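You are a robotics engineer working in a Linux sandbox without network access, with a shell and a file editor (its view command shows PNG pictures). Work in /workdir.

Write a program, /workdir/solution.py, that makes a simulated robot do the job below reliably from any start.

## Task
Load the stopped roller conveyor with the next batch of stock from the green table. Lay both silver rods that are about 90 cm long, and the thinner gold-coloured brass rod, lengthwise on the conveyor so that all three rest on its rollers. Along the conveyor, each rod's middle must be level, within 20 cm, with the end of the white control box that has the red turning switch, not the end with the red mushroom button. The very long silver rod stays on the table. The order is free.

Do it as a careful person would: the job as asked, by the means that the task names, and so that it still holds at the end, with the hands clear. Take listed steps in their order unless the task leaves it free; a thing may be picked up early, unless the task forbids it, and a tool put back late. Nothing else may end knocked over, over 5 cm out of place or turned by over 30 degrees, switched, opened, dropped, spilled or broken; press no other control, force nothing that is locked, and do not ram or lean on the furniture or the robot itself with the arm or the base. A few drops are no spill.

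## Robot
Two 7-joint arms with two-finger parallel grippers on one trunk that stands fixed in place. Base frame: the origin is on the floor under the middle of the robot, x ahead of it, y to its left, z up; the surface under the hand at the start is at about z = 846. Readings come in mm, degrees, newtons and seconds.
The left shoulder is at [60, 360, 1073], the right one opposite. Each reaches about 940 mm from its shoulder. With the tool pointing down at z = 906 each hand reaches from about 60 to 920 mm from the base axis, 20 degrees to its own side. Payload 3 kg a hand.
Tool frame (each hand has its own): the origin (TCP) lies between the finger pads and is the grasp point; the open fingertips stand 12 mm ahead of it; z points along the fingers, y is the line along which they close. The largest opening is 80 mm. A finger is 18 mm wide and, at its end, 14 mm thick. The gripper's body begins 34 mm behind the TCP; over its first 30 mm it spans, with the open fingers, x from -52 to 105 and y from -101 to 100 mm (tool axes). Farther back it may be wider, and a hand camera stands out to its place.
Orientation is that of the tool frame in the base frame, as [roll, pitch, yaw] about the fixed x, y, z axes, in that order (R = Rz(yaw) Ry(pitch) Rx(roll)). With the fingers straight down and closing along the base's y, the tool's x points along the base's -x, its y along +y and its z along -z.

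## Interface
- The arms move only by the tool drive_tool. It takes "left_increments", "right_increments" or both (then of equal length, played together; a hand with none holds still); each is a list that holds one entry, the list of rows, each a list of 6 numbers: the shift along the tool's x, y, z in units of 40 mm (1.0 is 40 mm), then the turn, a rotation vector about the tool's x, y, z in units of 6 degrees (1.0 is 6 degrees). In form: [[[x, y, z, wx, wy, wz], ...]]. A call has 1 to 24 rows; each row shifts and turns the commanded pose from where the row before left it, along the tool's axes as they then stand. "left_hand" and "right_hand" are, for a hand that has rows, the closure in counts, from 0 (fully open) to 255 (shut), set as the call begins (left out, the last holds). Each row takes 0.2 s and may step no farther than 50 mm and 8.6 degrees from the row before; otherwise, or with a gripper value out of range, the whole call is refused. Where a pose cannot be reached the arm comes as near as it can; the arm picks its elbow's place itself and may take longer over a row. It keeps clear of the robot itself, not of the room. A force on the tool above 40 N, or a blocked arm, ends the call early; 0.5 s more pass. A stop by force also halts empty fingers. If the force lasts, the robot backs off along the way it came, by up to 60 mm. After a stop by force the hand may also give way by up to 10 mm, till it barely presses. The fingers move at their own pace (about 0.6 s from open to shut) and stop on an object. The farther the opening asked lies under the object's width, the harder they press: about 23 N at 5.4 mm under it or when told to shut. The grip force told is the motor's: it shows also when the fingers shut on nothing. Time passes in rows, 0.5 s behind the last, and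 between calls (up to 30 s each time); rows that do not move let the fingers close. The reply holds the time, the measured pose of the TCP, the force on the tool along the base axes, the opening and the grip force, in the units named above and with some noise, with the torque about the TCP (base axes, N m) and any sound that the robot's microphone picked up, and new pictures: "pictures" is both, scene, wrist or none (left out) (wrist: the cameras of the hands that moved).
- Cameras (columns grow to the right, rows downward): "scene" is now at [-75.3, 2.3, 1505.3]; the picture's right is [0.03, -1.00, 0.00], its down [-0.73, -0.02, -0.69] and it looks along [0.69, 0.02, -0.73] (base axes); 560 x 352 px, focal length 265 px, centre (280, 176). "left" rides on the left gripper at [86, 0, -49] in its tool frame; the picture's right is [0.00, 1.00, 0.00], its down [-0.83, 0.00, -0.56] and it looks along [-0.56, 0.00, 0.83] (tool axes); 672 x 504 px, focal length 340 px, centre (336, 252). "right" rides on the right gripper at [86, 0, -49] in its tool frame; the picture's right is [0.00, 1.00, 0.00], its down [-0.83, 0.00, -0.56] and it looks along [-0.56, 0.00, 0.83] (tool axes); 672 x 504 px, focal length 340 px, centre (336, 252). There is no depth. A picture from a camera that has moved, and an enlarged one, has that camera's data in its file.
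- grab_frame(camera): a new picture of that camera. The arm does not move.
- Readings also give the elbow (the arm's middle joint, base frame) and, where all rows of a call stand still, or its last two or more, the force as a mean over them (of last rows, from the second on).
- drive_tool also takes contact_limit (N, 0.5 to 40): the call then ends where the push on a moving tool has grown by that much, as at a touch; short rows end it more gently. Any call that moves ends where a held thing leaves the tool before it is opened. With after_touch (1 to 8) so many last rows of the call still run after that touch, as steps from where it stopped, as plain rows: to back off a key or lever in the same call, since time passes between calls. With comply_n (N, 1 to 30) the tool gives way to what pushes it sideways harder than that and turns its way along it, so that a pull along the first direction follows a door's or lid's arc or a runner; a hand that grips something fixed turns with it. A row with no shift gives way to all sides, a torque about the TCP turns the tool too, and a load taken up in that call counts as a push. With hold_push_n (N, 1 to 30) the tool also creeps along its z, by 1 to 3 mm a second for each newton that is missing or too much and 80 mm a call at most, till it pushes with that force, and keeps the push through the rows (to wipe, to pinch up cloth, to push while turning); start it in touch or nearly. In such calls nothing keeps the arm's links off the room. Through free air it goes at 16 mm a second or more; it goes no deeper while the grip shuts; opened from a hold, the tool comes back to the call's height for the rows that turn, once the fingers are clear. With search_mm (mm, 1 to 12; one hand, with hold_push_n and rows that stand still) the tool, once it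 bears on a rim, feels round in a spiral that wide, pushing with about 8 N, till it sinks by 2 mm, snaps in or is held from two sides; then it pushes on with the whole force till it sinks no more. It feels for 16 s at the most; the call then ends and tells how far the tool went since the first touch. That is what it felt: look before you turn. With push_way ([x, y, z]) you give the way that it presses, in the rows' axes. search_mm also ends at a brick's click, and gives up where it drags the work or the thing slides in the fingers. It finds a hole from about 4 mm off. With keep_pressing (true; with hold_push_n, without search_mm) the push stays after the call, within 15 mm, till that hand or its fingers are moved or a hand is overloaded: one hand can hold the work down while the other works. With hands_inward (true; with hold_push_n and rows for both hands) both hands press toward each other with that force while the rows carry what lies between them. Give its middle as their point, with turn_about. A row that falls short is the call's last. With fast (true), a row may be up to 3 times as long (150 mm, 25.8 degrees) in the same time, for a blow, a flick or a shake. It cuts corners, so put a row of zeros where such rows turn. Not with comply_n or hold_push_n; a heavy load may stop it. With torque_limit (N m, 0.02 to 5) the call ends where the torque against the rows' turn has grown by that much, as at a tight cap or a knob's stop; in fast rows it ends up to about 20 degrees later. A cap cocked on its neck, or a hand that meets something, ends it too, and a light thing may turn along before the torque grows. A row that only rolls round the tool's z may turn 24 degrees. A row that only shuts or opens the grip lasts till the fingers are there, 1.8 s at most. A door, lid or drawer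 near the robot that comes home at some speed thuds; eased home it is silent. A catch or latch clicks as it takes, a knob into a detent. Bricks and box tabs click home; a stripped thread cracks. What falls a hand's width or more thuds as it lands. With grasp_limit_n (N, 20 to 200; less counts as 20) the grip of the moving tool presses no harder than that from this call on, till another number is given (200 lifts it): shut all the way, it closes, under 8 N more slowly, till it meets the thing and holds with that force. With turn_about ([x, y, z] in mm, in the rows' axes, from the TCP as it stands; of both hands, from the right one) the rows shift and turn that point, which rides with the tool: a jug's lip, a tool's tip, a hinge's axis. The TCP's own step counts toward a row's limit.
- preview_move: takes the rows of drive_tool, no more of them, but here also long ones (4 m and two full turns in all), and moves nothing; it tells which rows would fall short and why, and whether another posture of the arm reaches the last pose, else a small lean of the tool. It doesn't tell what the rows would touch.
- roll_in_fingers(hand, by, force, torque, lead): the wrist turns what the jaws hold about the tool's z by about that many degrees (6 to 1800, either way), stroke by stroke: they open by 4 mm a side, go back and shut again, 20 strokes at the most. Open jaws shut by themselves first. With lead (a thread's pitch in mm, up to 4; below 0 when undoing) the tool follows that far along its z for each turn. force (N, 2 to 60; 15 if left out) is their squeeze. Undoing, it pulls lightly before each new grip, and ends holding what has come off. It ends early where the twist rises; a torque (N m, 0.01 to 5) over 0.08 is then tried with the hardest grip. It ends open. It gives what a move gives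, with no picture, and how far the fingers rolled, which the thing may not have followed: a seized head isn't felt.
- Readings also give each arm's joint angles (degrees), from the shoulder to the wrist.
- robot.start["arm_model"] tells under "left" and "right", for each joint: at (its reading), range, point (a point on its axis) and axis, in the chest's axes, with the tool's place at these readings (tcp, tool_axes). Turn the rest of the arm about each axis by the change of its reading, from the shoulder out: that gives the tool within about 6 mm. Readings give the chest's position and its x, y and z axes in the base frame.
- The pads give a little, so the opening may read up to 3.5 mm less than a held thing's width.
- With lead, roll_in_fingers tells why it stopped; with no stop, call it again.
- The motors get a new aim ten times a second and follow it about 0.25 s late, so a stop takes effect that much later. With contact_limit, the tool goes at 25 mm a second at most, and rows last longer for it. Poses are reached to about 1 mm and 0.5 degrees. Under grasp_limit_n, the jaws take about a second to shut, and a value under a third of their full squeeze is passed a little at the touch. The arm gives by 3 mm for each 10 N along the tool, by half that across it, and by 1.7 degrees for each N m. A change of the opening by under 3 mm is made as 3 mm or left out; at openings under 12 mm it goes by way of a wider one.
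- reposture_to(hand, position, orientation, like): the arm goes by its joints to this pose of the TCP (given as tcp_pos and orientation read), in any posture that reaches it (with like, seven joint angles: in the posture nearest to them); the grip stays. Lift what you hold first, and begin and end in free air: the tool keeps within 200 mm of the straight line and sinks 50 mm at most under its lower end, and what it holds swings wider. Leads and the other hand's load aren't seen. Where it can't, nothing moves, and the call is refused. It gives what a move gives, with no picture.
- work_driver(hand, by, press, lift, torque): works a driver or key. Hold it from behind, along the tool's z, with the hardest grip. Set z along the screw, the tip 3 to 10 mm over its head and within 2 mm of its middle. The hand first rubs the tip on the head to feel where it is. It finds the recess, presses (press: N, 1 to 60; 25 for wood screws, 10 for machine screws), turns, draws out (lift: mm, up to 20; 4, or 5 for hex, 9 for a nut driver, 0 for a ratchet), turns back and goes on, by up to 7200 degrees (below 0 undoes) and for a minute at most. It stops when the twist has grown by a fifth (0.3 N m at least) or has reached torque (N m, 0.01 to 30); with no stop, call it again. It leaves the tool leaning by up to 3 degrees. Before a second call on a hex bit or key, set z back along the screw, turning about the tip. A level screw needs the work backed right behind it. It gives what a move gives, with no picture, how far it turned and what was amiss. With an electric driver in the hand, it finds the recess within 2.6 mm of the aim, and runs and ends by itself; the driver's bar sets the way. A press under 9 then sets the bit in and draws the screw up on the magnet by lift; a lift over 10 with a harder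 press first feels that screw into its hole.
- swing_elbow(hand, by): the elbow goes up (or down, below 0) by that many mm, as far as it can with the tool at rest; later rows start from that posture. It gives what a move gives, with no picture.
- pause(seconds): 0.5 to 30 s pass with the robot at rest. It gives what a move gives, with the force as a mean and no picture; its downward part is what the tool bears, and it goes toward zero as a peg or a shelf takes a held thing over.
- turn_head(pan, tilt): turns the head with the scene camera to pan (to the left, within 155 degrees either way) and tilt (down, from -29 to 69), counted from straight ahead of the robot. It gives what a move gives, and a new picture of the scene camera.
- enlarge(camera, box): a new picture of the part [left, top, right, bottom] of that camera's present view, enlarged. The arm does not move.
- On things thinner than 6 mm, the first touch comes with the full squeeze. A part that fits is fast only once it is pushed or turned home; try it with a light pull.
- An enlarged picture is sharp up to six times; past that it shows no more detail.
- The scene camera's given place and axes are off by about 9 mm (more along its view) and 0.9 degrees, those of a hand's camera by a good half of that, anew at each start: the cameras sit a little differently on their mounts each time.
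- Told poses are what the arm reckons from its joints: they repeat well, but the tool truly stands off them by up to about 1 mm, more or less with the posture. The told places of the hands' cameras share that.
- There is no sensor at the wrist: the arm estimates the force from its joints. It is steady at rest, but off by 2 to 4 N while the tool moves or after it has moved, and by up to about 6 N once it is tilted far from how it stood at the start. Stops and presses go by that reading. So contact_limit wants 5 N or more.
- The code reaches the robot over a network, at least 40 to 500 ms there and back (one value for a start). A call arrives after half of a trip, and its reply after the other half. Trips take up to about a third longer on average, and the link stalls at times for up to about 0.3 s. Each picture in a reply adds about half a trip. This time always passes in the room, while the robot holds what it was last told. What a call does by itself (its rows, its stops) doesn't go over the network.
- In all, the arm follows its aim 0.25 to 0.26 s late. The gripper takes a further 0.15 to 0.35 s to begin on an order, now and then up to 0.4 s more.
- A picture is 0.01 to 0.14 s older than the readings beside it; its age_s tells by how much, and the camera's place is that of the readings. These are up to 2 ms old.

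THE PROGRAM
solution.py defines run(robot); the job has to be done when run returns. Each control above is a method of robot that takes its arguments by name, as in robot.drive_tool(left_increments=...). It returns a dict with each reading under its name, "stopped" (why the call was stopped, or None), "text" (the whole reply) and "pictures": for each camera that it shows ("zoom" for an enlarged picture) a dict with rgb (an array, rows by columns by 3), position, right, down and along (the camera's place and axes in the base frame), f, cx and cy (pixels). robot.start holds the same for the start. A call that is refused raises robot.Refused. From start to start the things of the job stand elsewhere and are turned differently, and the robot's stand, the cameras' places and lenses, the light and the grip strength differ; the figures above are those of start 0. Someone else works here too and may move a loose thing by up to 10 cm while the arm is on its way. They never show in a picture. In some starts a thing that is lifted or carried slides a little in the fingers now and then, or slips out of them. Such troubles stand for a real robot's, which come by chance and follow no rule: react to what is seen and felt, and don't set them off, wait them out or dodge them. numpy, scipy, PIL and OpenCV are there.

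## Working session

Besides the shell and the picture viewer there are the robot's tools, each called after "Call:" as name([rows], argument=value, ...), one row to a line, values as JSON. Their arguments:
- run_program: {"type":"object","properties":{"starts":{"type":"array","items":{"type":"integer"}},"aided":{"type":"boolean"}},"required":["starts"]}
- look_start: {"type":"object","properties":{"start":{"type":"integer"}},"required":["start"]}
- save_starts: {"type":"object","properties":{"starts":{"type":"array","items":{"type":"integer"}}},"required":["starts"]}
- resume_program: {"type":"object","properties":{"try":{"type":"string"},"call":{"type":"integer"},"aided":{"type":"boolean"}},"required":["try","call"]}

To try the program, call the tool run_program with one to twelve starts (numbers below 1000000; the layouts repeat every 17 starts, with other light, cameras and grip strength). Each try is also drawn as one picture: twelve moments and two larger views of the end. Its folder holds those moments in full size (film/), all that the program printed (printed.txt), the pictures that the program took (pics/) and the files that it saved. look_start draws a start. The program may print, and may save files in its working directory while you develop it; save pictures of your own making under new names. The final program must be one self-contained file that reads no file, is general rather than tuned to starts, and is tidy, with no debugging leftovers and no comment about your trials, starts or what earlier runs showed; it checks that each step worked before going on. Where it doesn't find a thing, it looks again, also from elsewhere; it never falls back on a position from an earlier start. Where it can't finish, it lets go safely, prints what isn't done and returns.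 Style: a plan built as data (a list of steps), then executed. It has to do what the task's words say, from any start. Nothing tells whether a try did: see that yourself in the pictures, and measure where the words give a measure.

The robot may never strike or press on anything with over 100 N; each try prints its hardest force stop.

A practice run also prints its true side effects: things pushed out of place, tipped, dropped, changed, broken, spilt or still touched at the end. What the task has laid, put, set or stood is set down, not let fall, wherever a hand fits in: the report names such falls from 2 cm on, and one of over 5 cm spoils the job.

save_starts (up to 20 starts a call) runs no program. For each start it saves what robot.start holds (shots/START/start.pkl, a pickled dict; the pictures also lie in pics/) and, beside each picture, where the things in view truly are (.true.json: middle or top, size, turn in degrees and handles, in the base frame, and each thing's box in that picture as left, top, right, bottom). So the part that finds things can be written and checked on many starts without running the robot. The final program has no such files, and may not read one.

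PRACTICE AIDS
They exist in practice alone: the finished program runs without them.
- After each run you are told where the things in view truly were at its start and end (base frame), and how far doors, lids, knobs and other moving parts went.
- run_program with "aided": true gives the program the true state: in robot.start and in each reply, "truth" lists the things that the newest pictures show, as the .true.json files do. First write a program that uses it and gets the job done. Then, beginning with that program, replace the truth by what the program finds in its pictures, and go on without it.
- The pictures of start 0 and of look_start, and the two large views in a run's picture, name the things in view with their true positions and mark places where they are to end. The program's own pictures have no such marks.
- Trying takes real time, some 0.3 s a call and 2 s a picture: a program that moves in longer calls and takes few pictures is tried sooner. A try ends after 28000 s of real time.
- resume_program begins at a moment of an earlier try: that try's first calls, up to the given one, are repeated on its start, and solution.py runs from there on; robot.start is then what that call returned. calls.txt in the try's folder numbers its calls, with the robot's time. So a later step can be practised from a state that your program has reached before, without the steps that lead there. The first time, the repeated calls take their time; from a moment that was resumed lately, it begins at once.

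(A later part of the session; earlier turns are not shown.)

View /workdir/pics/w0.png

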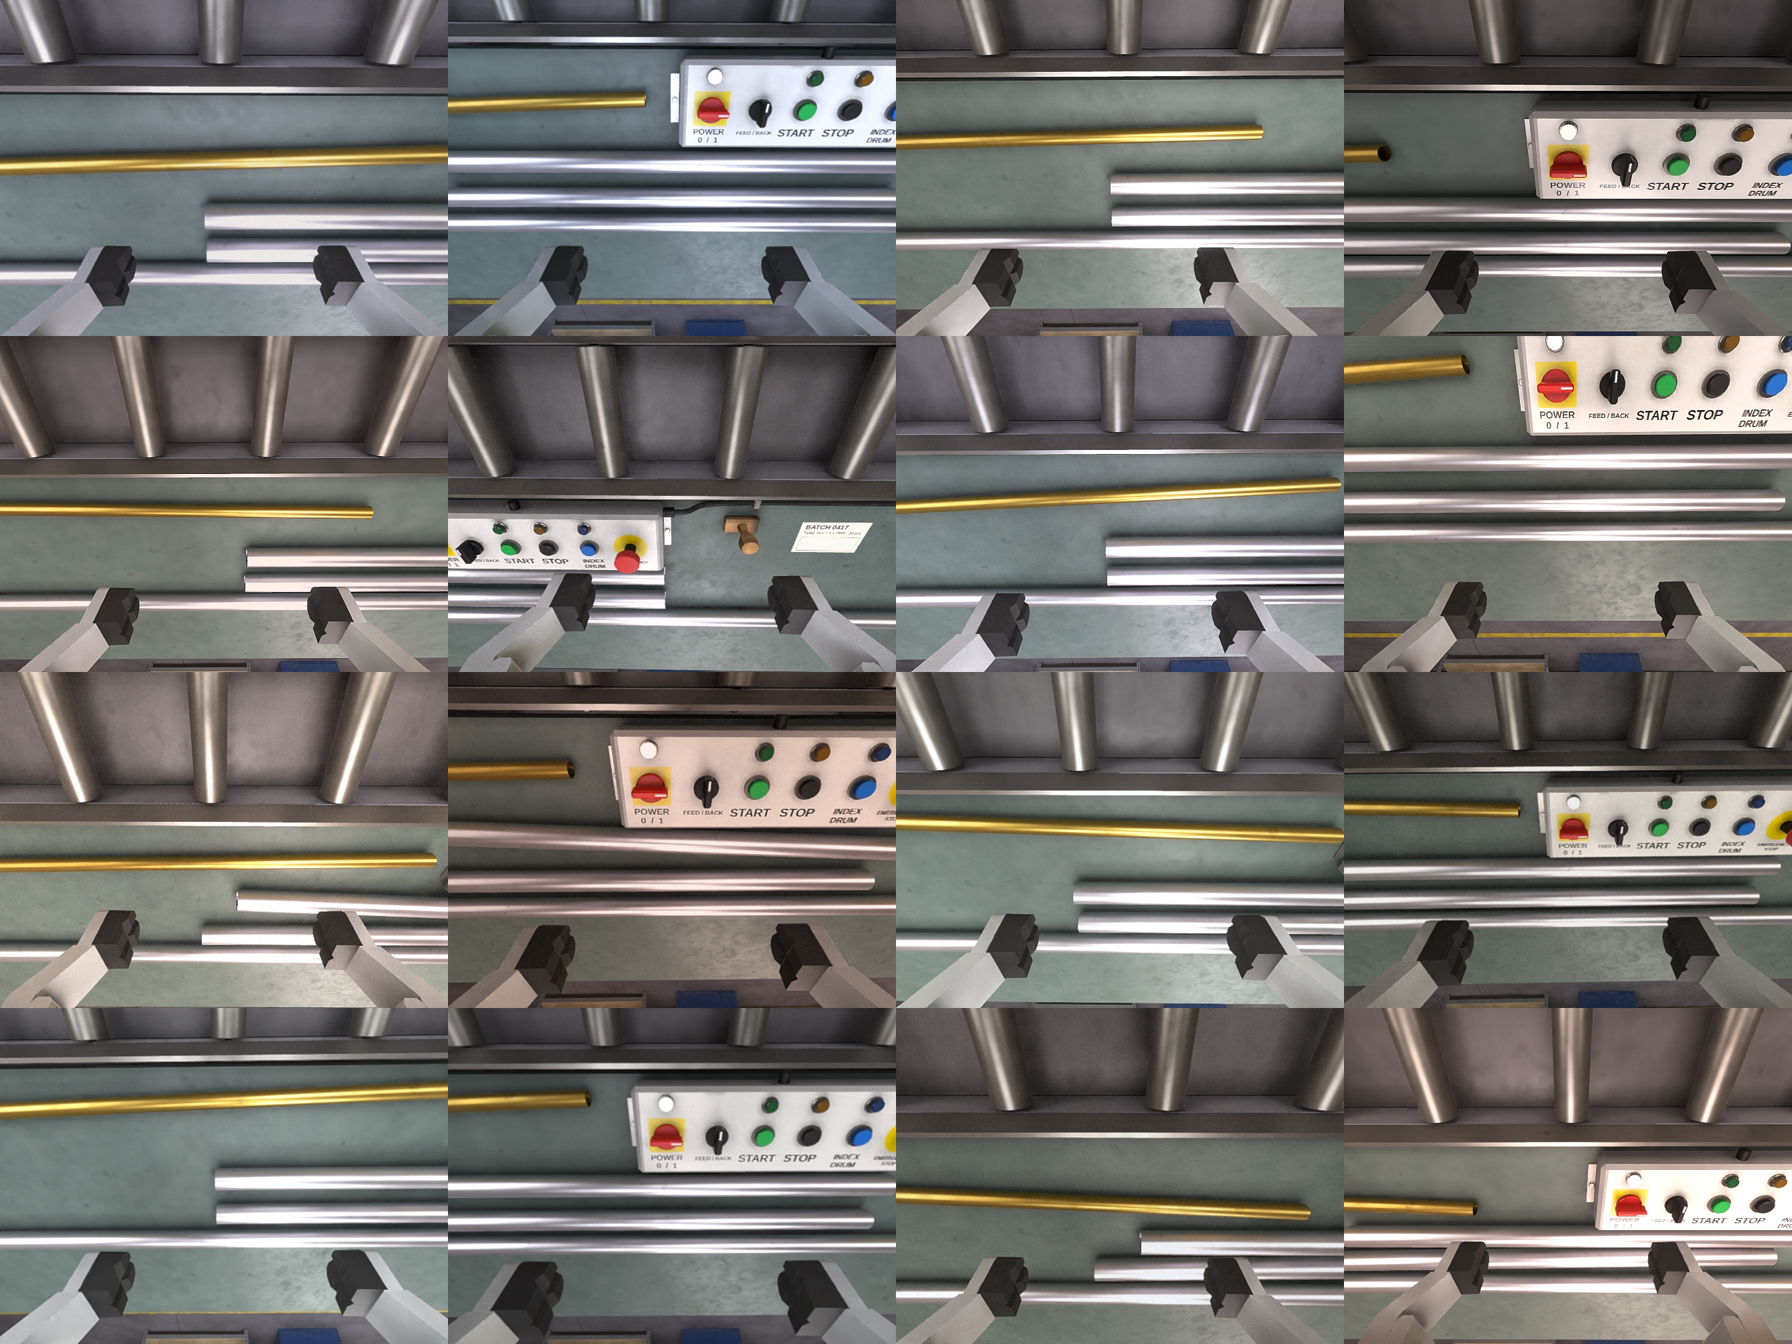

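View /workdir/runs/002_start1/pics/000_scene.png

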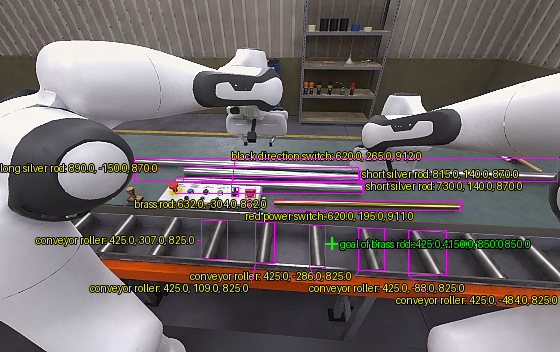

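```bash
mkdir -p /workdir/dev; cd /workdir; cat > dev/lib.py <<'EOF'
import numpy as np, pickle
from scipy.spatial.transform import Rotation as Rot
np.set_printoptions(precision=2, suppress=True, linewidth=200)
def ori(yaw=0, lean=0, nod=0):
    """fingers down; yaw about z from the start orientation; lean: fingers toward +x; nod: fingers toward +y"""
    R = Rot.from_euler('z', yaw, degrees=True).as_matrix() @ np.diag([-1., 1, -1])
    return Rot.from_euler('y', -lean, degrees=True).as_matrix() @ Rot.from_euler('x', nod, degrees=True).as_matrix() @ R
class Bot:
    def __init__(s, robot):
        s.r = robot; s.last = robot.start; s.shots = []
    def pose(s, h):
        return np.array(s.last[h+'_tcp_pos'], float), Rot.from_euler('xyz', s.last[h+'_orientation'], degrees=True).as_matrix()
    def rows(s, h, p1, R1, n):
        p0, R0 = s.pose(h)
        rv = Rot.from_matrix(R0.T @ R1).as_rotvec()
        out = []
        for i in range(n):
            Ri = R0 @ Rot.from_rotvec(rv*i/n).as_matrix()
            out.append([float(v) for v in np.r_[Ri.T @ (p1-p0)/n/40, np.degrees(rv)/n/6]])
        return out
    def move(s, step=40, turn=7, tail=0, say=True, **kw):
        tg = {h: kw.pop(h) for h in ('left', 'right') if h in kw}
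        n = 1
        for h, (p, R) in tg.items():
            p0, R0 = s.pose(h)
            n = max(n, int(np.ceil(np.linalg.norm(np.array(p)-p0)/step)), int(np.ceil(np.degrees(Rot.from_matrix(R0.T@R).magnitude())/turn)))
        rows = {h: s.rows(h, np.array(p, float), R, n)+[[0.]*6]*tail for h, (p, R) in tg.items()}
        for i in range(0, n+tail, 24):
            s.last = s.r.drive_tool(**{h+'_increments': [r[i:i+24]] for h, r in rows.items()}, **kw)
            if s.last['stopped']: break
        if say:
            for h, (p, R) in tg.items():
                p0, R0 = s.pose(h)
                print('t', s.last['t'], h, 'to', np.array(p), 'err', p0-p, np.degrees(Rot.from_matrix(R0@R.T).as_rotvec()), 'F', s.last[h+'_ft_force'], 'T', s.last[h+'_ft_torque'], 'w', s.last[h+'_gripper_width'], s.last[h+'_gripper_force'], 'q', s.last[h+'_joint angles'], s.last['stopped'])
        return s.last
    def grip(s, n=4, **kw):
        a = {}
        for h, c in kw.items():
            a[h+'_increments'] = [[[0.]*6]*n]; a[h+'_hand'] = int(c)
        s.last = s.r.drive_tool(**a)
        for h in kw: print('grip', h, kw[h], s.last[h+'_gripper_width'], s.last[h+'_gripper_force'], 'F', s.last[h+'_ft_force'], 'T', s.last[h+'_ft_torque'], s.last[h+'_tcp_pos'], s.last[h+'_orientation'])
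    def shot(s, cam):
        r = s.r.grab_frame(camera=cam)
        s.shots.append((cam, r['pictures'][cam], {k: v for k, v in s.last.items() if k not in ('pictures', 'text')}, r.get('truth')))
        return r
    def save(s):
        pickle.dump(s.shots, open('shots.pkl', 'wb'))
EOF
cat > dev/e1.py <<'EOF'
def run(robot):
    b = Bot(robot)
    print(robot.start.keys())
    b.move(left=([450, 450, 1250], ori(0)), right=([450, -450, 1250], ori(0)))
    print(b.last['text'])
    r = b.shot('scene'); print(r.keys(), r['text'])
    b.shot('left'); b.shot('right')
    b.move(left=([600, 300, 1250], ori(0)), right=([600, -200, 1250], ori(0)))
    b.shot('left'); b.shot('right')
    b.move(left=([520, 250, 1000], ori(-90)), right=([520, -300, 1000], ori(90)))
    b.shot('left'); b.shot('right'); b.shot('scene')
    b.move(left=([640, 250, 1000], ori(-90)), right=([641, -298, 1000], ori(87)))
    b.shot('left'); b.shot('right')
    for c in (60, 100, 130):
        b.grip(right=c)
    b.move(right=([641, -298, 900], ori(87)))
    b.shot('right')
    b.move(right=([641, -298, 866], ori(87)), contact_limit=8, tail=2)
    b.shot('right')
    b.grip(right=255, n=6)
    b.move(right=([641, -298, 890], ori(87)), step=8, tail=4)
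    b.shot('right'); b.shot('scene')
    b.last = robot.pause(seconds=2); print(b.last['text'])
    b.move(right=([641, -298, 866], ori(87)), contact_limit=8, tail=2)
    b.grip(right=130)
    b.move(right=([641, -298, 950], ori(87)), tail=2)
    b.move(right=([641, -320, 950], ori(87)), tail=2)
    b.move(right=([641, -320, 866], ori(87)), contact_limit=8, tail=2)
    b.grip(right=255, n=6)
    b.move(right=([641, -320, 890], ori(87)), step=8, tail=4)
    b.shot('right'); b.shot('scene')
    b.last = robot.pause(seconds=2); print(b.last['text'])
    b.move(right=([641, -320, 866], ori(87)), contact_limit=8, tail=2)
    b.grip(right=130)
    b.move(right=([641, -320, 1000], ori(87)), tail=2)
    b.save()
EOF
cat dev/lib.py dev/e1.py > solution.py
```

```text
(no output)
```

Call:
run_program(starts=[0], aided=true)

```text
start 0: the program ran to its end; ended at 66 s after 39 calls; force stops 0; side effects: none; picture: runs/003_start0/film.png
truly, at the start (base frame, mm): short silver rod middle [800.0, 204.0, 870.0], turned 0.0 degrees; roller conveyor top [475.0, -150.0, 850.0], turned 0.0 degrees; short silver rod middle [865.0, 140.0, 870.0], turned 0.0 degrees; brass rod middle [641.0, -298.0, 862.0], turned 177.0 degrees; red power switch middle [670.0, 195.0, 911.0], turned to 90.0 degrees (shut 0.0, open 90.0); black direction switch middle [670.0, 265.0, 912.0], turned to 0.0 degrees (shut 0.0, open 60.0); green start button middle [670.0, 330.0, 906.0], slid to -0.0 (shut 0.0, open 5.0); conveyor roller middle [475.0, -286.0, 825.0], turned to 0.0 degrees (shut 0.0, open 360.0); conveyor roller middle [475.0, -88.0, 825.0], turned to 0.0 degrees (shut 0.0, open 360.0); black stop button middle [670.0, 395.0, 906.0], slid to -0.0 (shut 0.0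, open 5.0); conveyor roller middle [475.0, 109.0, 825.0], turned to 0.0 degrees (shut 0.0, open 360.0); conveyor roller middle [475.0, 307.0, 825.0], turned to 0.0 degrees (shut 0.0, open 360.0); blue index button middle [670.0, 465.0, 906.0], slid to -0.0 (shut 0.0, open 5.0); conveyor roller middle [475.0, -484.0, 825.0], turned to 0.0 degrees (shut 0.0, open 360.0); red emergency stop middle [670.0, 535.0, 927.0], slid to 0.0 (shut 0.0, open 8.0); conveyor roller middle [475.0, 505.0, 825.0], turned to 0.0 degrees (shut 0.0, open 360.0)
truly, at the end (base frame, mm): short silver rod middle [800.0, 204.0, 870.0], turned 0.0 degrees; roller conveyor top [475.0, -150.0, 850.0], turned 0.0 degrees; short silver rod middle [865.0, 140.0, 870.0], turned 0.0 degrees; brass rod middle [642.0, -298.0, 862.0], turned 177.0 degrees; black direction switch middle [670.0, 265.0, 912.0], turned to 0.0 degrees (shut 0.0, open 60.0); red power switch middle [670.0, 195.0, 911.0], turned to 90.0 degrees (shut 0.0, open 90.0); green start button middle [670.0, 330.0, 906.0], slid to -0.0 (shut 0.0, open 5.0); black stop button middle [670.0, 395.0, 906.0], slid to -0.0 (shut 0.0, open 5.0); blue index button middle [670.0, 465.0, 906.0], slid to -0.0 (shut 0.0, open 5.0); conveyor roller middle [475.0, -286.0, 825.0], turned to 0.0 degrees (shut 0.0, open 360.0); conveyor roller middle [475.0, 307.0, 825.0], turned to 0.0 degrees (shut 0.0, open 360.0); conveyor roller middle [475.0, 109.0, 825.0], turned to 0.0 degrees (shut 0.0, open 360.0); conveyor roller middle [475.0, -484.0, 825.0], turned to 0.0 degrees (shut 0.0, open 360.0); red emergency stop middle [670.0, 535.0, 927.0], slid to 0.0 (shut 0.0, open 8.0); conveyor roller middle [475.0, -88.0, 825.0], turned to 0.0 degrees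 (shut 0.0, open 360.0); conveyor roller middle [475.0, 505.0, 825.0], turned to 0.0 degrees (shut 0.0, open 360.0)
truly, parts that move: red power switch turns from 0 (shut) to 90 (open) degrees: 90 at the start, 90 to 90 on the way, 90 at the end; black direction switch turns from 0 (shut) to 60 (open) degrees: 0 at the start, 0 to 0 on the way, 0 at the end; green start button slides from 0 (shut) to 5 (open) mm: -0 at the start, -0 to -0 on the way, -0 at the end; conveyor roller turns from 0 (shut) to 360 (open) degrees: 0 at the start, 0 to 0 on the way, 0 at the end; conveyor roller turns from 0 (shut) to 360 (open) degrees: 0 at the start, 0 to 0 on the way, 0 at the end; black stop button slides from 0 (shut) to 5 (open) mm: -0 at the start, -0 to -0 on the way, -0 at the end; conveyor roller turns from 0 (shut) to 360 (open) degrees: 0 at the start, 0 to 0 on the way, 0 at the end; conveyor roller turns from 0 (shut) to 360 (open) degrees: 0 at the start, 0 to 0 on the way, 0 at the end
 1073.0]
chest axes: [[1.0, 0.0, -0.0002], [0.0, 1.0, 0.0001], [0.0002, -0.0001, 1.0]]
head pan, tilt: [1.5, 46.7]
t 40.0 right to [ 641 -298  866] err [0.  0.3 0. ] [0.01 0.1  0.1 ] F [-0.9, -1.3, -7.2] T [0.01, -0.09, 0.13] w 24.7 23.2 q [8.7, 23.2, -2.5, 120.0, 1.6, 36.9, -82.0] None
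grip right 130 38.8 0.1 F [-0.3, -0.1, 0.2] T [-0.01, 0.01, 0.08] [640.5, -297.7, 866.3] [179.9, 0.5, -92.9]
t 43.9 right to [ 641 -298  950] err [-0.1  0.9  0.2] [0.01 0.1  0.1 ] F [-0.9, -0.1, 0.0] T [-0.16, -0.1, 0.02] w 38.8 0.1 q [8.4, 14.6, -2.3, 118.3, 0.8, 47.2, -81.5] None
t 45.4 right to [ 641 -320  950] err [ 0.1 -0.4  0.2] [-0.02 -0.4   0.1 ] F [-2.6, -0.1, 0.0] T [-0.11, -0.28, 0.08] w 38.8 0.1 q [6.9, 14.1, -3.0, 119.2, 0.9, 46.4, -83.8] None
t 50.0 right to [ 641 -320  866] err [ 0.  -0.2 -0.8] [-0.09  0.11  0.1 ] F [0.1, -1.5, 0.3] T [0.06, 0.04, 0.11] w 38.8 0.1 q [8.5, 23.1, -4.6, 120.4, 2.9, 36.8, -85.2] None
grip right 255 25.1 23.3 F [-2.2, -1.3, 0.6] T [0.2, 0.06, 0.13] [640.5, -320.2, 865.2] [179.8, -0.1, -93.0]
t 55.0 right to [ 641 -320  890] err [0.9 0.1 0.2] [-0.39  0.12  0.1 ] F [-1.4, -0.3, -7.8] T [-0.27, -0.16, 0.03] w 24.7 23.2 q [8.7, 20.4, -4.8, 120.0, 2.1, 39.8, -84.5] None
t: 59.0
left_tcp_pos: [640.1, 249.5, 1000.3]
left_orientation: [179.9, 0.2, 90.1]
left_ft_force: [1.0, -0.1, 1.6]
left_mean force: [1.11, -0.09, 1.39]
left_ft_torque: [-0.01, 0.08, -0.04]
left_gripper_width: 80.2
left_gripper_force: 0.1
left_joint angles: [13.8, 11.3, -3.2, 114.7, 1.0, 53.8, -79.8]
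left_elbow: [199.9, 330.1, 1367.2]
right_tcp_pos: [641.9, -319.9, 890.1]
right_orientation: [179.9, -0.4, -92.9]
right_ft_force: [-1.4, -0.2, -7.8]
right_mean force: [-1.43, -0.29, -7.87]
right_ft_torque: [-0.27, -0.15, 0.02]
right_gripper_width: 24.7
right_gripper_force: 23.1
right_joint angles: [8.7, 20.4, -4.8, 120.0, 2.1, 39.8, -84.5]
right_elbow: [246.1, -337.8, 1341.0]
chest position: [0.2, -0.2, 1073.0]
chest axes: [[1.0, 0.0, -0.0002], [0.0, 1.0, 0.0001], [0.0002, -0.0001, 1.0]]
head pan, tilt: [1.5, 46.7]
t 61.2 right to [ 641 -320  866] err [-1.  -0.4  0.2] [ 0.19 -0.11 -0.2 ] F [-0.6, -0.6, -6.6] T [-0.21, -0.04, -0.04] w 24.7 22.7 q [8.1, 22.7, -4.2, 120.8, 3.1, 36.5, -85.1] None
grip right 130 38.8 0.1 F [0.0, -0.5, 1.0] T [-0.11, 0.05, -0.04] [640.2, -319.7, 866.4] [-179.9, 0.2, -93.2]
t 65.4 right to [ 641 -320 1000] err [-0.3 -0.3 -0.1] [ 0.19 -0.11 -0.2 ] F [-0.9, -0.6, 0.3] T [-0.09, -0.06, -0.04] w 38.8 0.0 q [7.9, 10.1, -4.2, 116.6, 1.2, 53.3, -83.8] None
```

```bash
cd /workdir; ls runs/003_start0 runs/003_start0/pics; cat runs/003_start0/printed.txt | cut -c1-260 | head -120 | grep -v "^chest\|^head\|elbow"; cat runs/003_start0/calls.txt | cut -c1-150 | head -20
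```

```text
runs/003_start0:
calls.txt
film
film.png
pics
printed.txt
shots.pkl
solution.py

runs/003_start0/pics:
000_left.json
000_left.png
000_right.json
000_right.png
000_scene.json
000_scene.png
002_scene.json
002_scene.png
003_left.json
003_left.png
004_right.json
004_right.png
006_left.json
006_left.png
007_right.json
007_right.png
010_left.json
010_left.png
011_right.json
011_right.png
013_scene.json
013_scene.png
015_left.json
015_left.png
016_right.json
016_right.png
023_right.json
023_right.png
025_right.json
025_right.png
029_right.json
029_right.png
030_scene.json
030_scene.png
042_right.json
042_right.png
043_scene.json
043_scene.png
t 2.5 left to [ 450  450 1250] err [ 0.4  0.1 -1.1] [-0.1  0.  -0.1] F [0.4, 0.0, 0.3] T [0.08, 0.09, -0.08] w 80.2 0.0 q [1.6, -28.6, -11.0, 120.4, -5.1, 87.7, -8.0] None
t 2.5 right to [ 450 -450 1250] err [ 0.   0.4 -0.2] [ 0.1 -0.  -0. ] F [-0.5, -0.3, 0.2] T [-0.22, -0.07, -0.1] w 80.2 0.0 q [1.0, -28.5, -10.5, 120.3, -4.8, 87.8, -8.1] None
t: 2.5
left_tcp_pos: [450.4, 450.1, 1248.9]
left_orientation: [-179.9, 0.0, 179.9]
left_ft_force: [0.4, 0.0, 0.3]
left_ft_torque: [0.08, 0.09, -0.08]
left_gripper_width: 80.2
left_gripper_force: 0.0
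left_joint angles: [1.6, -28.6, -11.0, 120.4, -5.1, 87.7, -8.0]
right_tcp_pos: [450.0, -449.6, 1249.8]
right_orientation: [179.9, 0.0, 180.0]
right_ft_force: [-0.5, -0.3, 0.2]
right_ft_torque: [-0.22, -0.07, -0.1]
right_gripper_width: 80.2
right_gripper_force: 0.0
right_joint angles: [1.0, -28.5, -10.5, 120.3, -4.8, 87.8, -8.1]
left joints allow a turn about the tool's z of: [260.0, -140.0]
right joints allow a turn about the tool's z of: [140.0, -260.0]
dict_keys(['stopped', 'text', 'taken', 'truth', 'pictures']) taken
t 7.4 left to [ 600  300 1250] err [-0.3  0.   0.3] [ 0.  -0.  -0.1] F [0.3, 0.8, 0.9] T [0.24, 0.18, -0.13] w 80.2 0.0 q [8.0, -2.7, -1.6, 95.3, -0.1, 87.4, 6.3] None
t 7.4 right to [ 600 -200 1250] err [-1.6 -0.1  0.3] [ 0.  -0.  -0.1] F [-0.2, 0.3, -0.8] T [-0.06, 0.01, -0.04] w 80.2 0.2 q [10.7, 0.9, 5.9, 91.1, -0.1, 88.1, 16.7] None
t 12.9 left to [ 520  250 1000] err [ 0.1  0.5 -0.5] [0.3 0.1 0.1] F [0.6, 0.2, 0.5] T [-0.07, 0.08, 0.12] w 80.2 0.1 q [15.6, -7.2, -2.1, 138.3, -0.7, 49.1, -75.9] None
t 12.9 right to [ 520 -300 1000] err [ 0.8 -0.3 -1.4] [-0.   0.1  0. ] F [-0.1, 0.0, 0.7] T [-0.14, 0.13, 0.12] w 80.2 0.1 q [10.8, -8.5, -3.4, 139.9, -0.7, 48.7, -82.2] None
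t 16.2 left to [ 640  250 1000] err [0.  0.1 0.2] [-0.2 -0.   0.1] F [0.3, 0.8, 1.7] T [-0.17, 0.12, 0.03] w 80.2 0.1 q [13.7, 11.5, -3.2, 114.6, 1.1, 54.0, -79.9] None
t 16.2 right to [ 641 -298 1000] err [0.2 0.  0.4] [0.01 0.2  0.2 ] F [-1.8, -0.3, -0.7] T [-0.13, -0.19, -0.07] w 80.2 0.0 q [9.8, 10.6, -3.9, 115.7, 0.9, 53.9, -81.7] None
grip right 60 61.2 0.1 F [-1.6, -0.5, -0.1] T [-0.24, -0.24, 0.03] [641.2, -298.1, 999.8] [180.0, 0.0, -92.8]
grip right 100 49.0 0.0 F [-1.7, -0.6, 0.0] T [-0.23, -0.25, 0.03] [641.2, -298.0, 999.8] [180.0, 0.0, -92.8]
grip right 130 39.1 0.0 F [-1.7, -0.5, -0.1] T [-0.24, -0.27, 0.04] [641.2, -298.0, 999.8] [180.0, 0.0, -92.8]
t 25.0 right to [ 641 -298  900] err [-0.2 -0.1  0.8] [-0.1   0.01 -0.1 ] F [-1.3, 0.0, 0.7] T [-0.16, -0.18, 0.09] w 39.1 0.0 q [9.3, 19.4, -3.2, 119.8, 1.5, 40.9, -81.8] None
t 28.2 right to [ 641 -298  866] err [-0.4  0.  -0.4] [-0.1   0.01 -0.1 ] F [0.0, 0.0, -0.2] T [0.01, -0.02, 0.13] w 39.1 0.2 q [9.0, 23.2, -2.9, 120.1, 1.7, 36.8, -81.9] None
grip right 255 25.1 23.1 F [-0.7, 0.0, -0.1] T [-0.15, 0.01, -0.03] [640.5, -298.0, 865.7] [180.0, -0.2, -93.2]
t 33.8 right to [ 641 -298  890] err [ 1.  -0.4 -0.3] [-0.1   0.01 -0.1 ] F [-1.3, -0.7, -8.9] T [-0.06, -0.19, -0.08] w 24.7 23.4 q [8.9, 20.6, -2.8, 119.8, 1.4, 39.7, -81.8] None
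t: 37.7
left_tcp_pos: [640.3, 249.0, 1000.4]
left_orientation: [179.9, 0.2, 90.1]
left_ft_force: [0.2, 0.8, 1.0]
left_mean force: [0.0, 0.75, 0.89]
left_ft_torque: [-0.15, -0.01, 0.04]
left_gripper_width: 80.2
left_gripper_force: 0.0
left_joint angles: [13.8, 11.4, -3.2, 114.7, 1.0, 53.8, -79.8]
right_tcp_pos: [642.0, -298.5, 889.7]
right_orientation: [-180.0, -0.1, -93.1]
right_ft_force: [-1.3, -0.8, -8.9]
right_mean force: [-1.28, -0.77, -8.87]
right_ft_torque: [-0.06, -0.2, -0.09]
right_gripper_width: 24.7
right_gripper_force: 23.3
right_joint angles: [8.9, 20.6, -2.8, 119.8, 1.4, 39.7, -81.8]
t 40.0 right to [ 641 -298  866] err [0.  0.3 0. ] [0.01 0.1  0.1 ] F [-0.9, -1.3, -7.2] T [0.01, -0.09, 0.13] w 24.7 23.2 q [8.7, 23.2, -2.5, 120.0, 1.6, 36.9, -82.0] None
grip right 130 38.8 0.1 F [-0.3, -0.1, 0.2] T [-0.01, 0.01, 0.08] [640.5, -297.7, 866.3] [179.9, 0.5, -92.9]
t 43.9 right to [ 641 -298  950] err [-0.1  0.9  0.2] [0.01 0.1  0.1 ] F [-0.9, -0.1, 0.0] T [-0.16, -0.1, 0.02] w 38.8 0.1 q [8.4, 14.6, -2.3, 118.3, 0.8, 47.2, -81.5] None
t 45.4 right to [ 641 -320  950] err [ 0.1 -0.4  0.2] [-0.02 -0.4   0.1 ] F [-2.6, -0.1, 0.0] T [-0.11, -0.28, 0.08] w 38.8 0.1 q [6.9, 14.1, -3.0, 119.2, 0.9, 46.4, -83.8] None
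t 50.0 right to [ 641 -320  866] err [ 0.  -0.2 -0.8] [-0.09  0.11  0.1 ] F [0.1, -1.5, 0.3] T [0.06, 0.04, 0.11] w 38.8 0.1 q [8.5, 23.1, -4.6, 120.4, 2.9, 36.8, -85.2] None
grip right 255 25.1 23.3 F [-2.2, -1.3, 0.6] T [0.2, 0.06, 0.13] [640.5, -320.2, 865.2] [179.8, -0.1, -93.0]
t 55.0 right to [ 641 -320  890] err [0.9 0.1 0.2] [-0.39  0.12  0.1 ] F [-1.4, -0.3, -7.8] T [-0.27, -0.16, 0.03] w 24.7 23.2 q [8.7, 20.4, -4.8, 120.0, 2.1, 39.8, -84.5] None
t: 59.0
left_tcp_pos: [640.1, 249.5, 1000.3]
left_orientation: [179.9, 0.2, 90.1]
left_ft_force: [1.0, -0.1, 1.6]
left_mean force: [1.11, -0.09, 1.39]
left_ft_torque: [-0.01, 0.08, -0.04]
left_gripper_width: 80.2
left_gripper_force: 0.1
left_joint angles: [13.8, 11.3, -3.2, 114.7, 1.0, 53.8, -79.8]
right_tcp_pos: [641.9, -319.9, 890.1]
right_orientation: [179.9, -0.4, -92.9]
right_ft_force: [-1.4, -0.2, -7.8]
right_mean force: [-1.43, -0.29, -7.87]
right_ft_torque: [-0.27, -0.15, 0.02]
right_gripper_width: 24.7
right_gripper_force: 23.1
right_joint angles: [8.7, 20.4, -4.8, 120.0, 2.1, 39.8, -84.5]
t 61.2 right to [ 641 -320  866] err [-1.  -0.4  0.2] [ 0.19 -0.11 -0.2 ] F [-0.6, -0.6, -6.6] T [-0.21, -0.04, -0.04] w 24.7 22.7 q [8.1, 22.7, -4.2, 120.8, 3.1, 36.5, -85.1] None
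grip right 130 38.8 0.1 F [0.0, -0.5, 1.0] T [-0.11, 0.05, -0.04] [640.2, -319.7, 866.4] [-179.9, 0.2, -93.2]
t 65.4 right to [ 641 -320 1000] err [-0.3 -0.3 -0.1] [ 0.19 -0.11 -0.2 ] F [-0.9, -0.6, 0.3] T [-0.09, -0.06, -0.04] w 38.8 0.0 q [7.9, 10.1, -4.2, 116.6, 1.2, 53.3, -83.8] None
1 2.5 s drive_tool
2 2.9 s grab_frame
3 3.4 s grab_frame
4 4.0 s grab_frame
5 7.4 s drive_tool
6 7.8 s grab_frame
7 8.3 s grab_frame
8 12.9 s drive_tool
9 13.2 s grab_frame
10 13.8 s grab_frame
11 14.3 s grab_frame
12 16.2 s drive_tool
13 16.6 s grab_frame
14 17.1 s grab_frame
15 19.4 s drive_tool
16 21.5 s drive_tool
17 23.5 s drive_tool
18 25.0 s drive_tool
19 25.4 s grab_frame
20 28.2 s drive_tool
```

View /workdir/runs/003_start0/film.png

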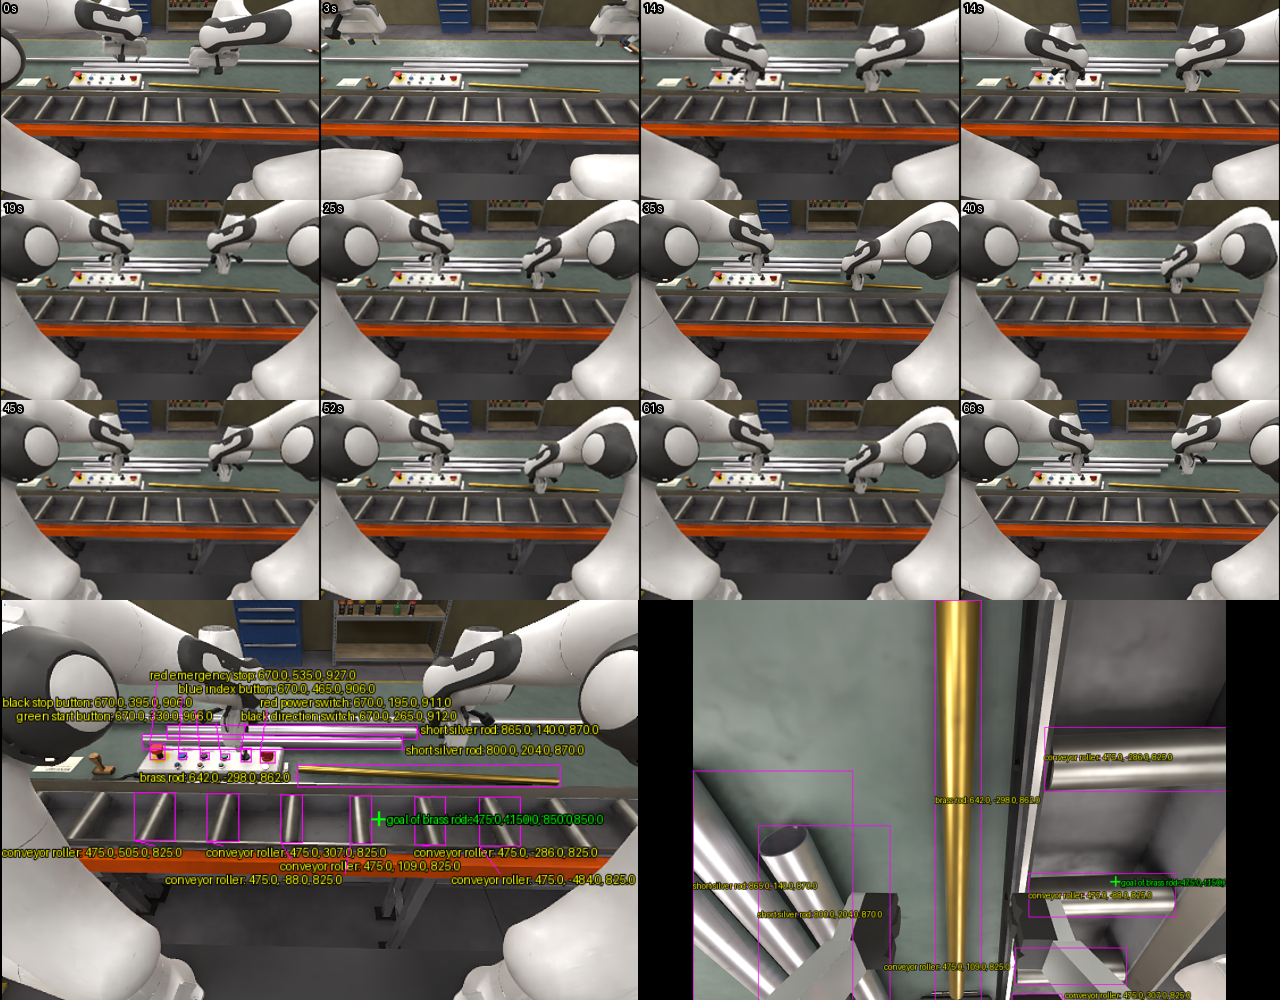

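```bash
cd /workdir; cat > dev/mont.py <<'EOF'
import sys, numpy as np
from PIL import Image
def mont(files, out, cols=2, scale=1.0):
    ims=[Image.open(f).convert('RGB') if isinstance(f,str) else Image.fromarray(f) for f in files]
    w=max(i.width for i in ims); h=max(i.height for i in ims)
    rows=(len(ims)+cols-1)//cols
    M=Image.new('RGB',(w*cols,h*rows))
    for k,i in enumerate(ims): M.paste(i,((k%cols)*w,(k//cols)*h))
    if scale!=1: M=M.resize((int(M.width*scale),int(M.height*scale)),Image.LANCZOS)
    M.save(out)
if __name__=='__main__':
    mont(sys.argv[4:],sys.argv[1],int(sys.argv[2]),float(sys.argv[3]))
EOF
P=runs/003_start0/pics; python3 dev/mont.py pics/a.png 3 0.85 $P/002_scene.png $P/006_left.png $P/007_right.png $P/010_left.png $P/011_right.png $P/015_left.png $P/023_right.png $P/029_right.png $P/042_right.png
```

```text
(no output)
```

View /workdir/pics/a.png

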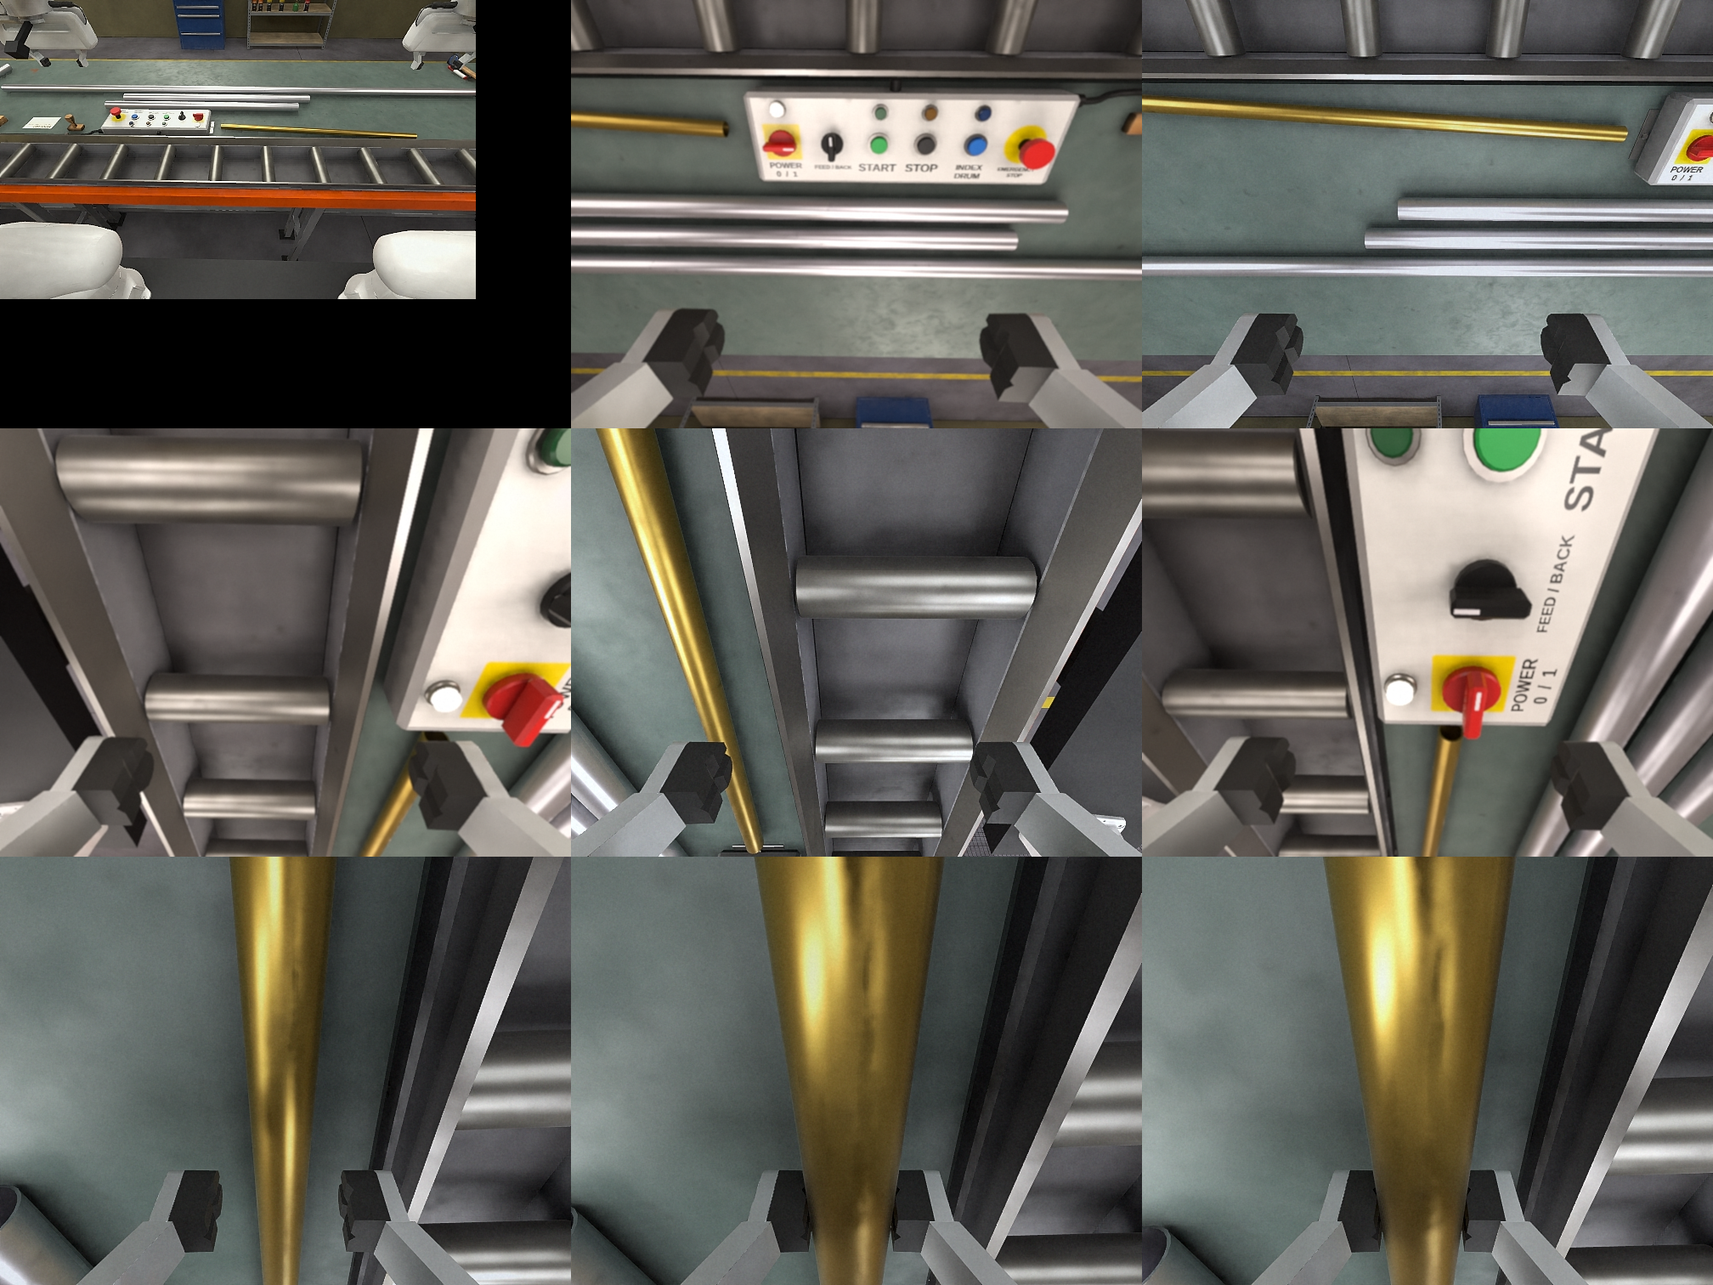

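```bash
cd /workdir; cat > dev/e2.py <<'EOF'
def run(robot):
    b = Bot(robot)
    b.move(left=([450, 450, 1100], ori(-90)), right=([450, -450, 1100], ori(90)), left_hand=255, right_hand=255, say=False)
    for x, y in ((350,-484),(370,-484),(400,-484),(475,-484),(475,-385),(560,-484),(585,-484),(610,-760),(720,-484)):
        b.move(right=([x, y, 900], ori(0)), say=False, tail=2)
        b.move(right=([x, y, 830], ori(0)), contact_limit=6, step=3, say=False)
        print('probe', x, y, b.pose('right')[0], b.last['right_ft_force'], b.last['stopped'])
        p = b.pose('right')[0]
        b.move(right=([p[0], p[1], 920], ori(0)), say=False)
    for x in (330, 400, 475, 550, 620, 690):
        b.move(right=([x, -500, 960], ori(90)), say=False, tail=2, right_hand=0); b.shot('right')
    b.move(right=([641, -348, 960], ori(87)), right_hand=130, tail=2)
    for off in (40, 60, 90):
        b.move(right=([641-off*.052, -298-off, 900], ori(87)), tail=2, say=False)
        b.move(right=([641-off*.052, -298-off, 866], ori(87)), contact_limit=8, tail=2, say=False)
        b.grip(right=255, n=6)
        b.move(right=([641-off*.052, -298-off, 890], ori(87)), step=8, tail=10)
        r = b.shot('scene'); print([t for t in r['truth'] if 'brass' in t['name']] if isinstance(r['truth'], list) else r['truth'])
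        b.move(right=([641-off*.052, -298-off, 866], ori(87)), contact_limit=8, tail=2, say=False)
        b.grip(right=130)
        b.move(right=([641-off*.052, -298-off, 900], ori(87)), tail=2, say=False)
    b.move(right=([450, -450, 1100], ori(90)), say=False)
    b.move(left=([800, 204, 1000], ori(-90)), left_hand=90, tail=2); b.shot('left')
    b.move(left=([800, 204, 910], ori(-90)), tail=2); b.shot('left')
    b.move(left=([800, 204, 872], ori(-90)), contact_limit=8, tail=2); b.shot('left'); b.shot('scene')
    b.grip(left=255, n=6)
    b.move(left=([800, 204, 900], ori(-90)), step=8, tail=10); b.shot('left')
    r = b.shot('scene'); print([t for t in r['truth'] if 'silver' in t['name']])
    b.move(left=([800, 204, 872], ori(-90)), contact_limit=8, tail=2)
    b.grip(left=90)
    b.move(left=([800, 204, 1000], ori(-90)), tail=2)
    b.save()
EOF
cat dev/lib.py dev/e2.py > solution.py
```

```text
(no output)
```

Call:
run_program(starts=[0], aided=true)

```text
start 0: the program ran to its end; ended at 164 s after 80 calls; force stops 2, the hardest at 40 N; side effects: none; picture: runs/004_start0/film.png
truly, at the start (base frame, mm): short silver rod middle [800.0, 204.0, 870.0], turned 0.0 degrees; roller conveyor top [475.0, -150.0, 850.0], turned 0.0 degrees; short silver rod middle [865.0, 140.0, 870.0], turned 0.0 degrees; brass rod middle [641.0, -298.0, 862.0], turned 177.0 degrees; red power switch middle [670.0, 195.0, 911.0], turned to 90.0 degrees (shut 0.0, open 90.0); black direction switch middle [670.0, 265.0, 912.0], turned to 0.0 degrees (shut 0.0, open 60.0); green start button middle [670.0, 330.0, 906.0], slid to -0.0 (shut 0.0, open 5.0); conveyor roller middle [475.0, -286.0, 825.0], turned to 0.0 degrees (shut 0.0, open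 360.0); conveyor roller middle [475.0, -88.0, 825.0], turned to 0.0 degrees (shut 0.0, open 360.0); black stop button middle [670.0, 395.0, 906.0], slid to -0.0 (shut 0.0, open 5.0); conveyor roller middle [475.0, 109.0, 825.0], turned to 0.0 degrees (shut 0.0, open 360.0); conveyor roller middle [475.0, 307.0, 825.0], turned to 0.0 degrees (shut 0.0, open 360.0); blue index button middle [670.0, 465.0, 906.0], slid to -0.0 (shut 0.0, open 5.0); conveyor roller middle [475.0, -484.0, 825.0], turned to 0.0 degrees (shut 0.0, open 360.0); red emergency stop middle [670.0, 535.0, 927.0], slid to 0.0 (shut 0.0, open 8.0); conveyor roller middle [475.0, 505.0, 825.0], turned to 0.0 degrees (shut 0.0, open 360.0)
truly, at the end (base frame, mm): short silver rod middle [800.0, 204.0, 870.0], turned 0.0 degrees; roller conveyor top [475.0, -150.0, 850.0], turned 0.0 degrees; short silver rod middle [865.0, 140.0, 870.0], turned 0.0 degrees; brass rod middle [641.0, -297.0, 862.0], turned 177.0 degrees; red power switch middle [670.0, 195.0, 911.0], turned to 90.0 degrees (shut 0.0, open 90.0); black direction switch middle [670.0, 265.0, 912.0], turned to 0.0 degrees (shut 0.0, open 60.0); green start button middle [670.0, 330.0, 906.0], slid to -0.0 (shut 0.0, open 5.0); conveyor roller middle [475.0, -484.0, 825.0], turned to -0.2 degrees (shut 0.0, open 360.0); conveyor roller middle [475.0, -286.0, 825.0], turned to 0.0 degrees (shut 0.0, open 360.0); conveyor roller middle [475.0, -682.0, 825.0], turned to 0.0 degrees (shut 0.0, open 360.0); conveyor roller middle [475.0, 109.0, 825.0], turned to 0.0 degrees (shut 0.0, open 360.0); conveyor roller middle [475.0, 307.0, 825.0], turned to 0.0 degrees (shut 0.0, open 360.0); long silver rod middle [940.0, -150.0, 870.0],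 turned 0.0 degrees
truly, parts that move: red power switch turns from 0 (shut) to 90 (open) degrees: 90 at the start, 90 to 90 on the way, 90 at the end; black direction switch turns from 0 (shut) to 60 (open) degrees: 0 at the start, 0 to 0 on the way, 0 at the end; green start button slides from 0 (shut) to 5 (open) mm: -0 at the start, -0 to -0 on the way, -0 at the end; conveyor roller turns from 0 (shut) to 360 (open) degrees: 0 at the start, 0 to 0 on the way, 0 at the end; conveyor roller turns from 0 (shut) to 360 (open) degrees: 0 at the start, 0 to 0 on the way, 0 at the end; black stop button slides from 0 (shut) to 5 (open) mm: -0 at the start, -0 to -0 on the way, -0 at the end; conveyor roller turns from 0 (shut) to 360 (open) degrees: 0 at the start, 0 to 0 on the way, 0 at the end; conveyor roller turns from 0 (shut) to 360 (open) degrees: 0 at the start, 0 to 0 on the way, 0 at the end
19.7, -5.0, 121.2, 2.1, 39.2, -88.4] None
[{'name': 'brass rod', 'centre': [641.0, -298.0, 883.0], 'size': [25.0, 800.0, 25.0], 'yaw': 177.0, 'tilt': 3, 'foot_top_z': [850.0, 916.0]}]
grip right 130 38.8 0.1 F [-2.0, 0.3, 1.0] T [-0.1, -0.24, 0.07] [637.6, -358.1, 866.3] [-179.6, 0.4, -93.2]
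grip right 255 25.1 22.8 F [-0.7, -2.0, -0.3] T [0.22, -0.01, 0.05] [636.2, -388.1, 866.4] [-179.8, 0.3, -93.2]
t 130.6 right to [ 636.32 -388.    890.  ] err [-0.12  0.7   0.  ] [-0.2   0.01  0.4 ] F [-0.9, 0.4, -6.4] T [-0.41, -0.12, -0.15] w 25.1 22.9 q [4.6, 19.6, -7.3, 121.6, 3.5, 39.0, -92.5] None
[{'name': 'brass rod', 'centre': [641.0, -297.0, 882.0], 'size': [25.0, 800.0, 25.0], 'yaw': 177.0, 'tilt': 3, 'foot_top_z': [850.0, 914.0]}]
grip right 130 38.8 0.2 F [-0.4, -0.7, 0.1] T [-0.07, 0.04, 0.07] [636.1, -387.9, 866.4] [179.9, 0.1, -92.9]
t 143.5 left to [ 800  204 1000] err [-0.5  0.3 -0.7] [0.1 0.1 0.1] F [0.4, 0.4, 0.1] T [0.17, 0.14, -0.04] w 51.7 0.0 q [17.7, 43.7, -9.1, 64.4, 6.5, 72.4, -80.9] None
t 145.9 left to [800 204 910] err [ 0.6 -0.1  0.5] [0.1 0.1 0.1] F [0.5, 1.0, -0.1] T [-0.05, 0.11, -0.07] w 51.7 0.1 q [18.5, 48.6, -9.9, 69.3, 8.2, 62.9, -81.8] None
t 149.2 left to [800 204 872] err [0.2 0.2 0.3] [0.1 0.1 0.1] F [0.8, 0.8, 1.6] T [0.04, 0.13, 0.0] w 51.7 0.0 q [18.2, 51.5, -9.3, 70.0, 8.3, 59.2, -81.9] None
grip left 255 39.9 23.4 F [0.5, -0.7, 0.8] T [0.21, 0.02, -0.04] [800.0, 204.3, 872.3] [179.6, 0.3, 89.7]
t 156.5 left to [800 204 900] err [ 0.2 -0.5 -0.1] [0.3 0.4 0.2] F [-0.1, 0.9, -3.9] T [0.0, 0.08, -0.03] w 39.9 22.7 q [18.2, 49.5, -9.3, 69.1, 7.7, 62.4, -81.3] None
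[{'name': 'short silver rod', 'centre': [800.0, 203.0, 897.0], 'size': [40.0, 900.0, 40.0], 'yaw': 0.0, 'tilt': 1, 'foot_top_z': [872.0, 923.0]}, {'name': 'short silver rod', 'centre': [865.0, 140.0, 870.0], 'size': [40.0, 900.0, 40.0], 'yaw': 0.0, 'tilt': 0, 'foot_top_z': [850.0, 890.0]}, {'name': 'long silver rod', 'centre': [940.0, -150.0, 870.0], 'size': [40.0, 2800.0, 40.0], 'yaw': 0.0, 'tilt': 0, 'foot_top_z': [850.0, 890.0]}]
t 160.0 left to [800 204 872] err [0.  0.5 0.2] [-0.3 -0.1  0.2] F [-0.5, 0.4, -3.9] T [0.0, 0.17, 0.15] w 39.9 23.0 q [17.7, 51.1, -8.6, 70.6, 8.2, 58.7, -81.8] None
grip left 90 52.1 0.1 F [0.2, 0.8, -0.8] T [-0.04, 0.27, 0.04] [800.2, 204.6, 872.2] [179.9, 0.1, 90.0]
t 164.0 left to [ 800  204 1000] err [-0.2 -0.4 -0.6] [-0.1 -0.1  0. ] F [0.7, 0.6, 0.2] T [0.1, 0.26, -0.04] w 52.1 0.1 q [17.2, 43.6, -8.4, 64.5, 6.2, 72.1, -80.8] None
```

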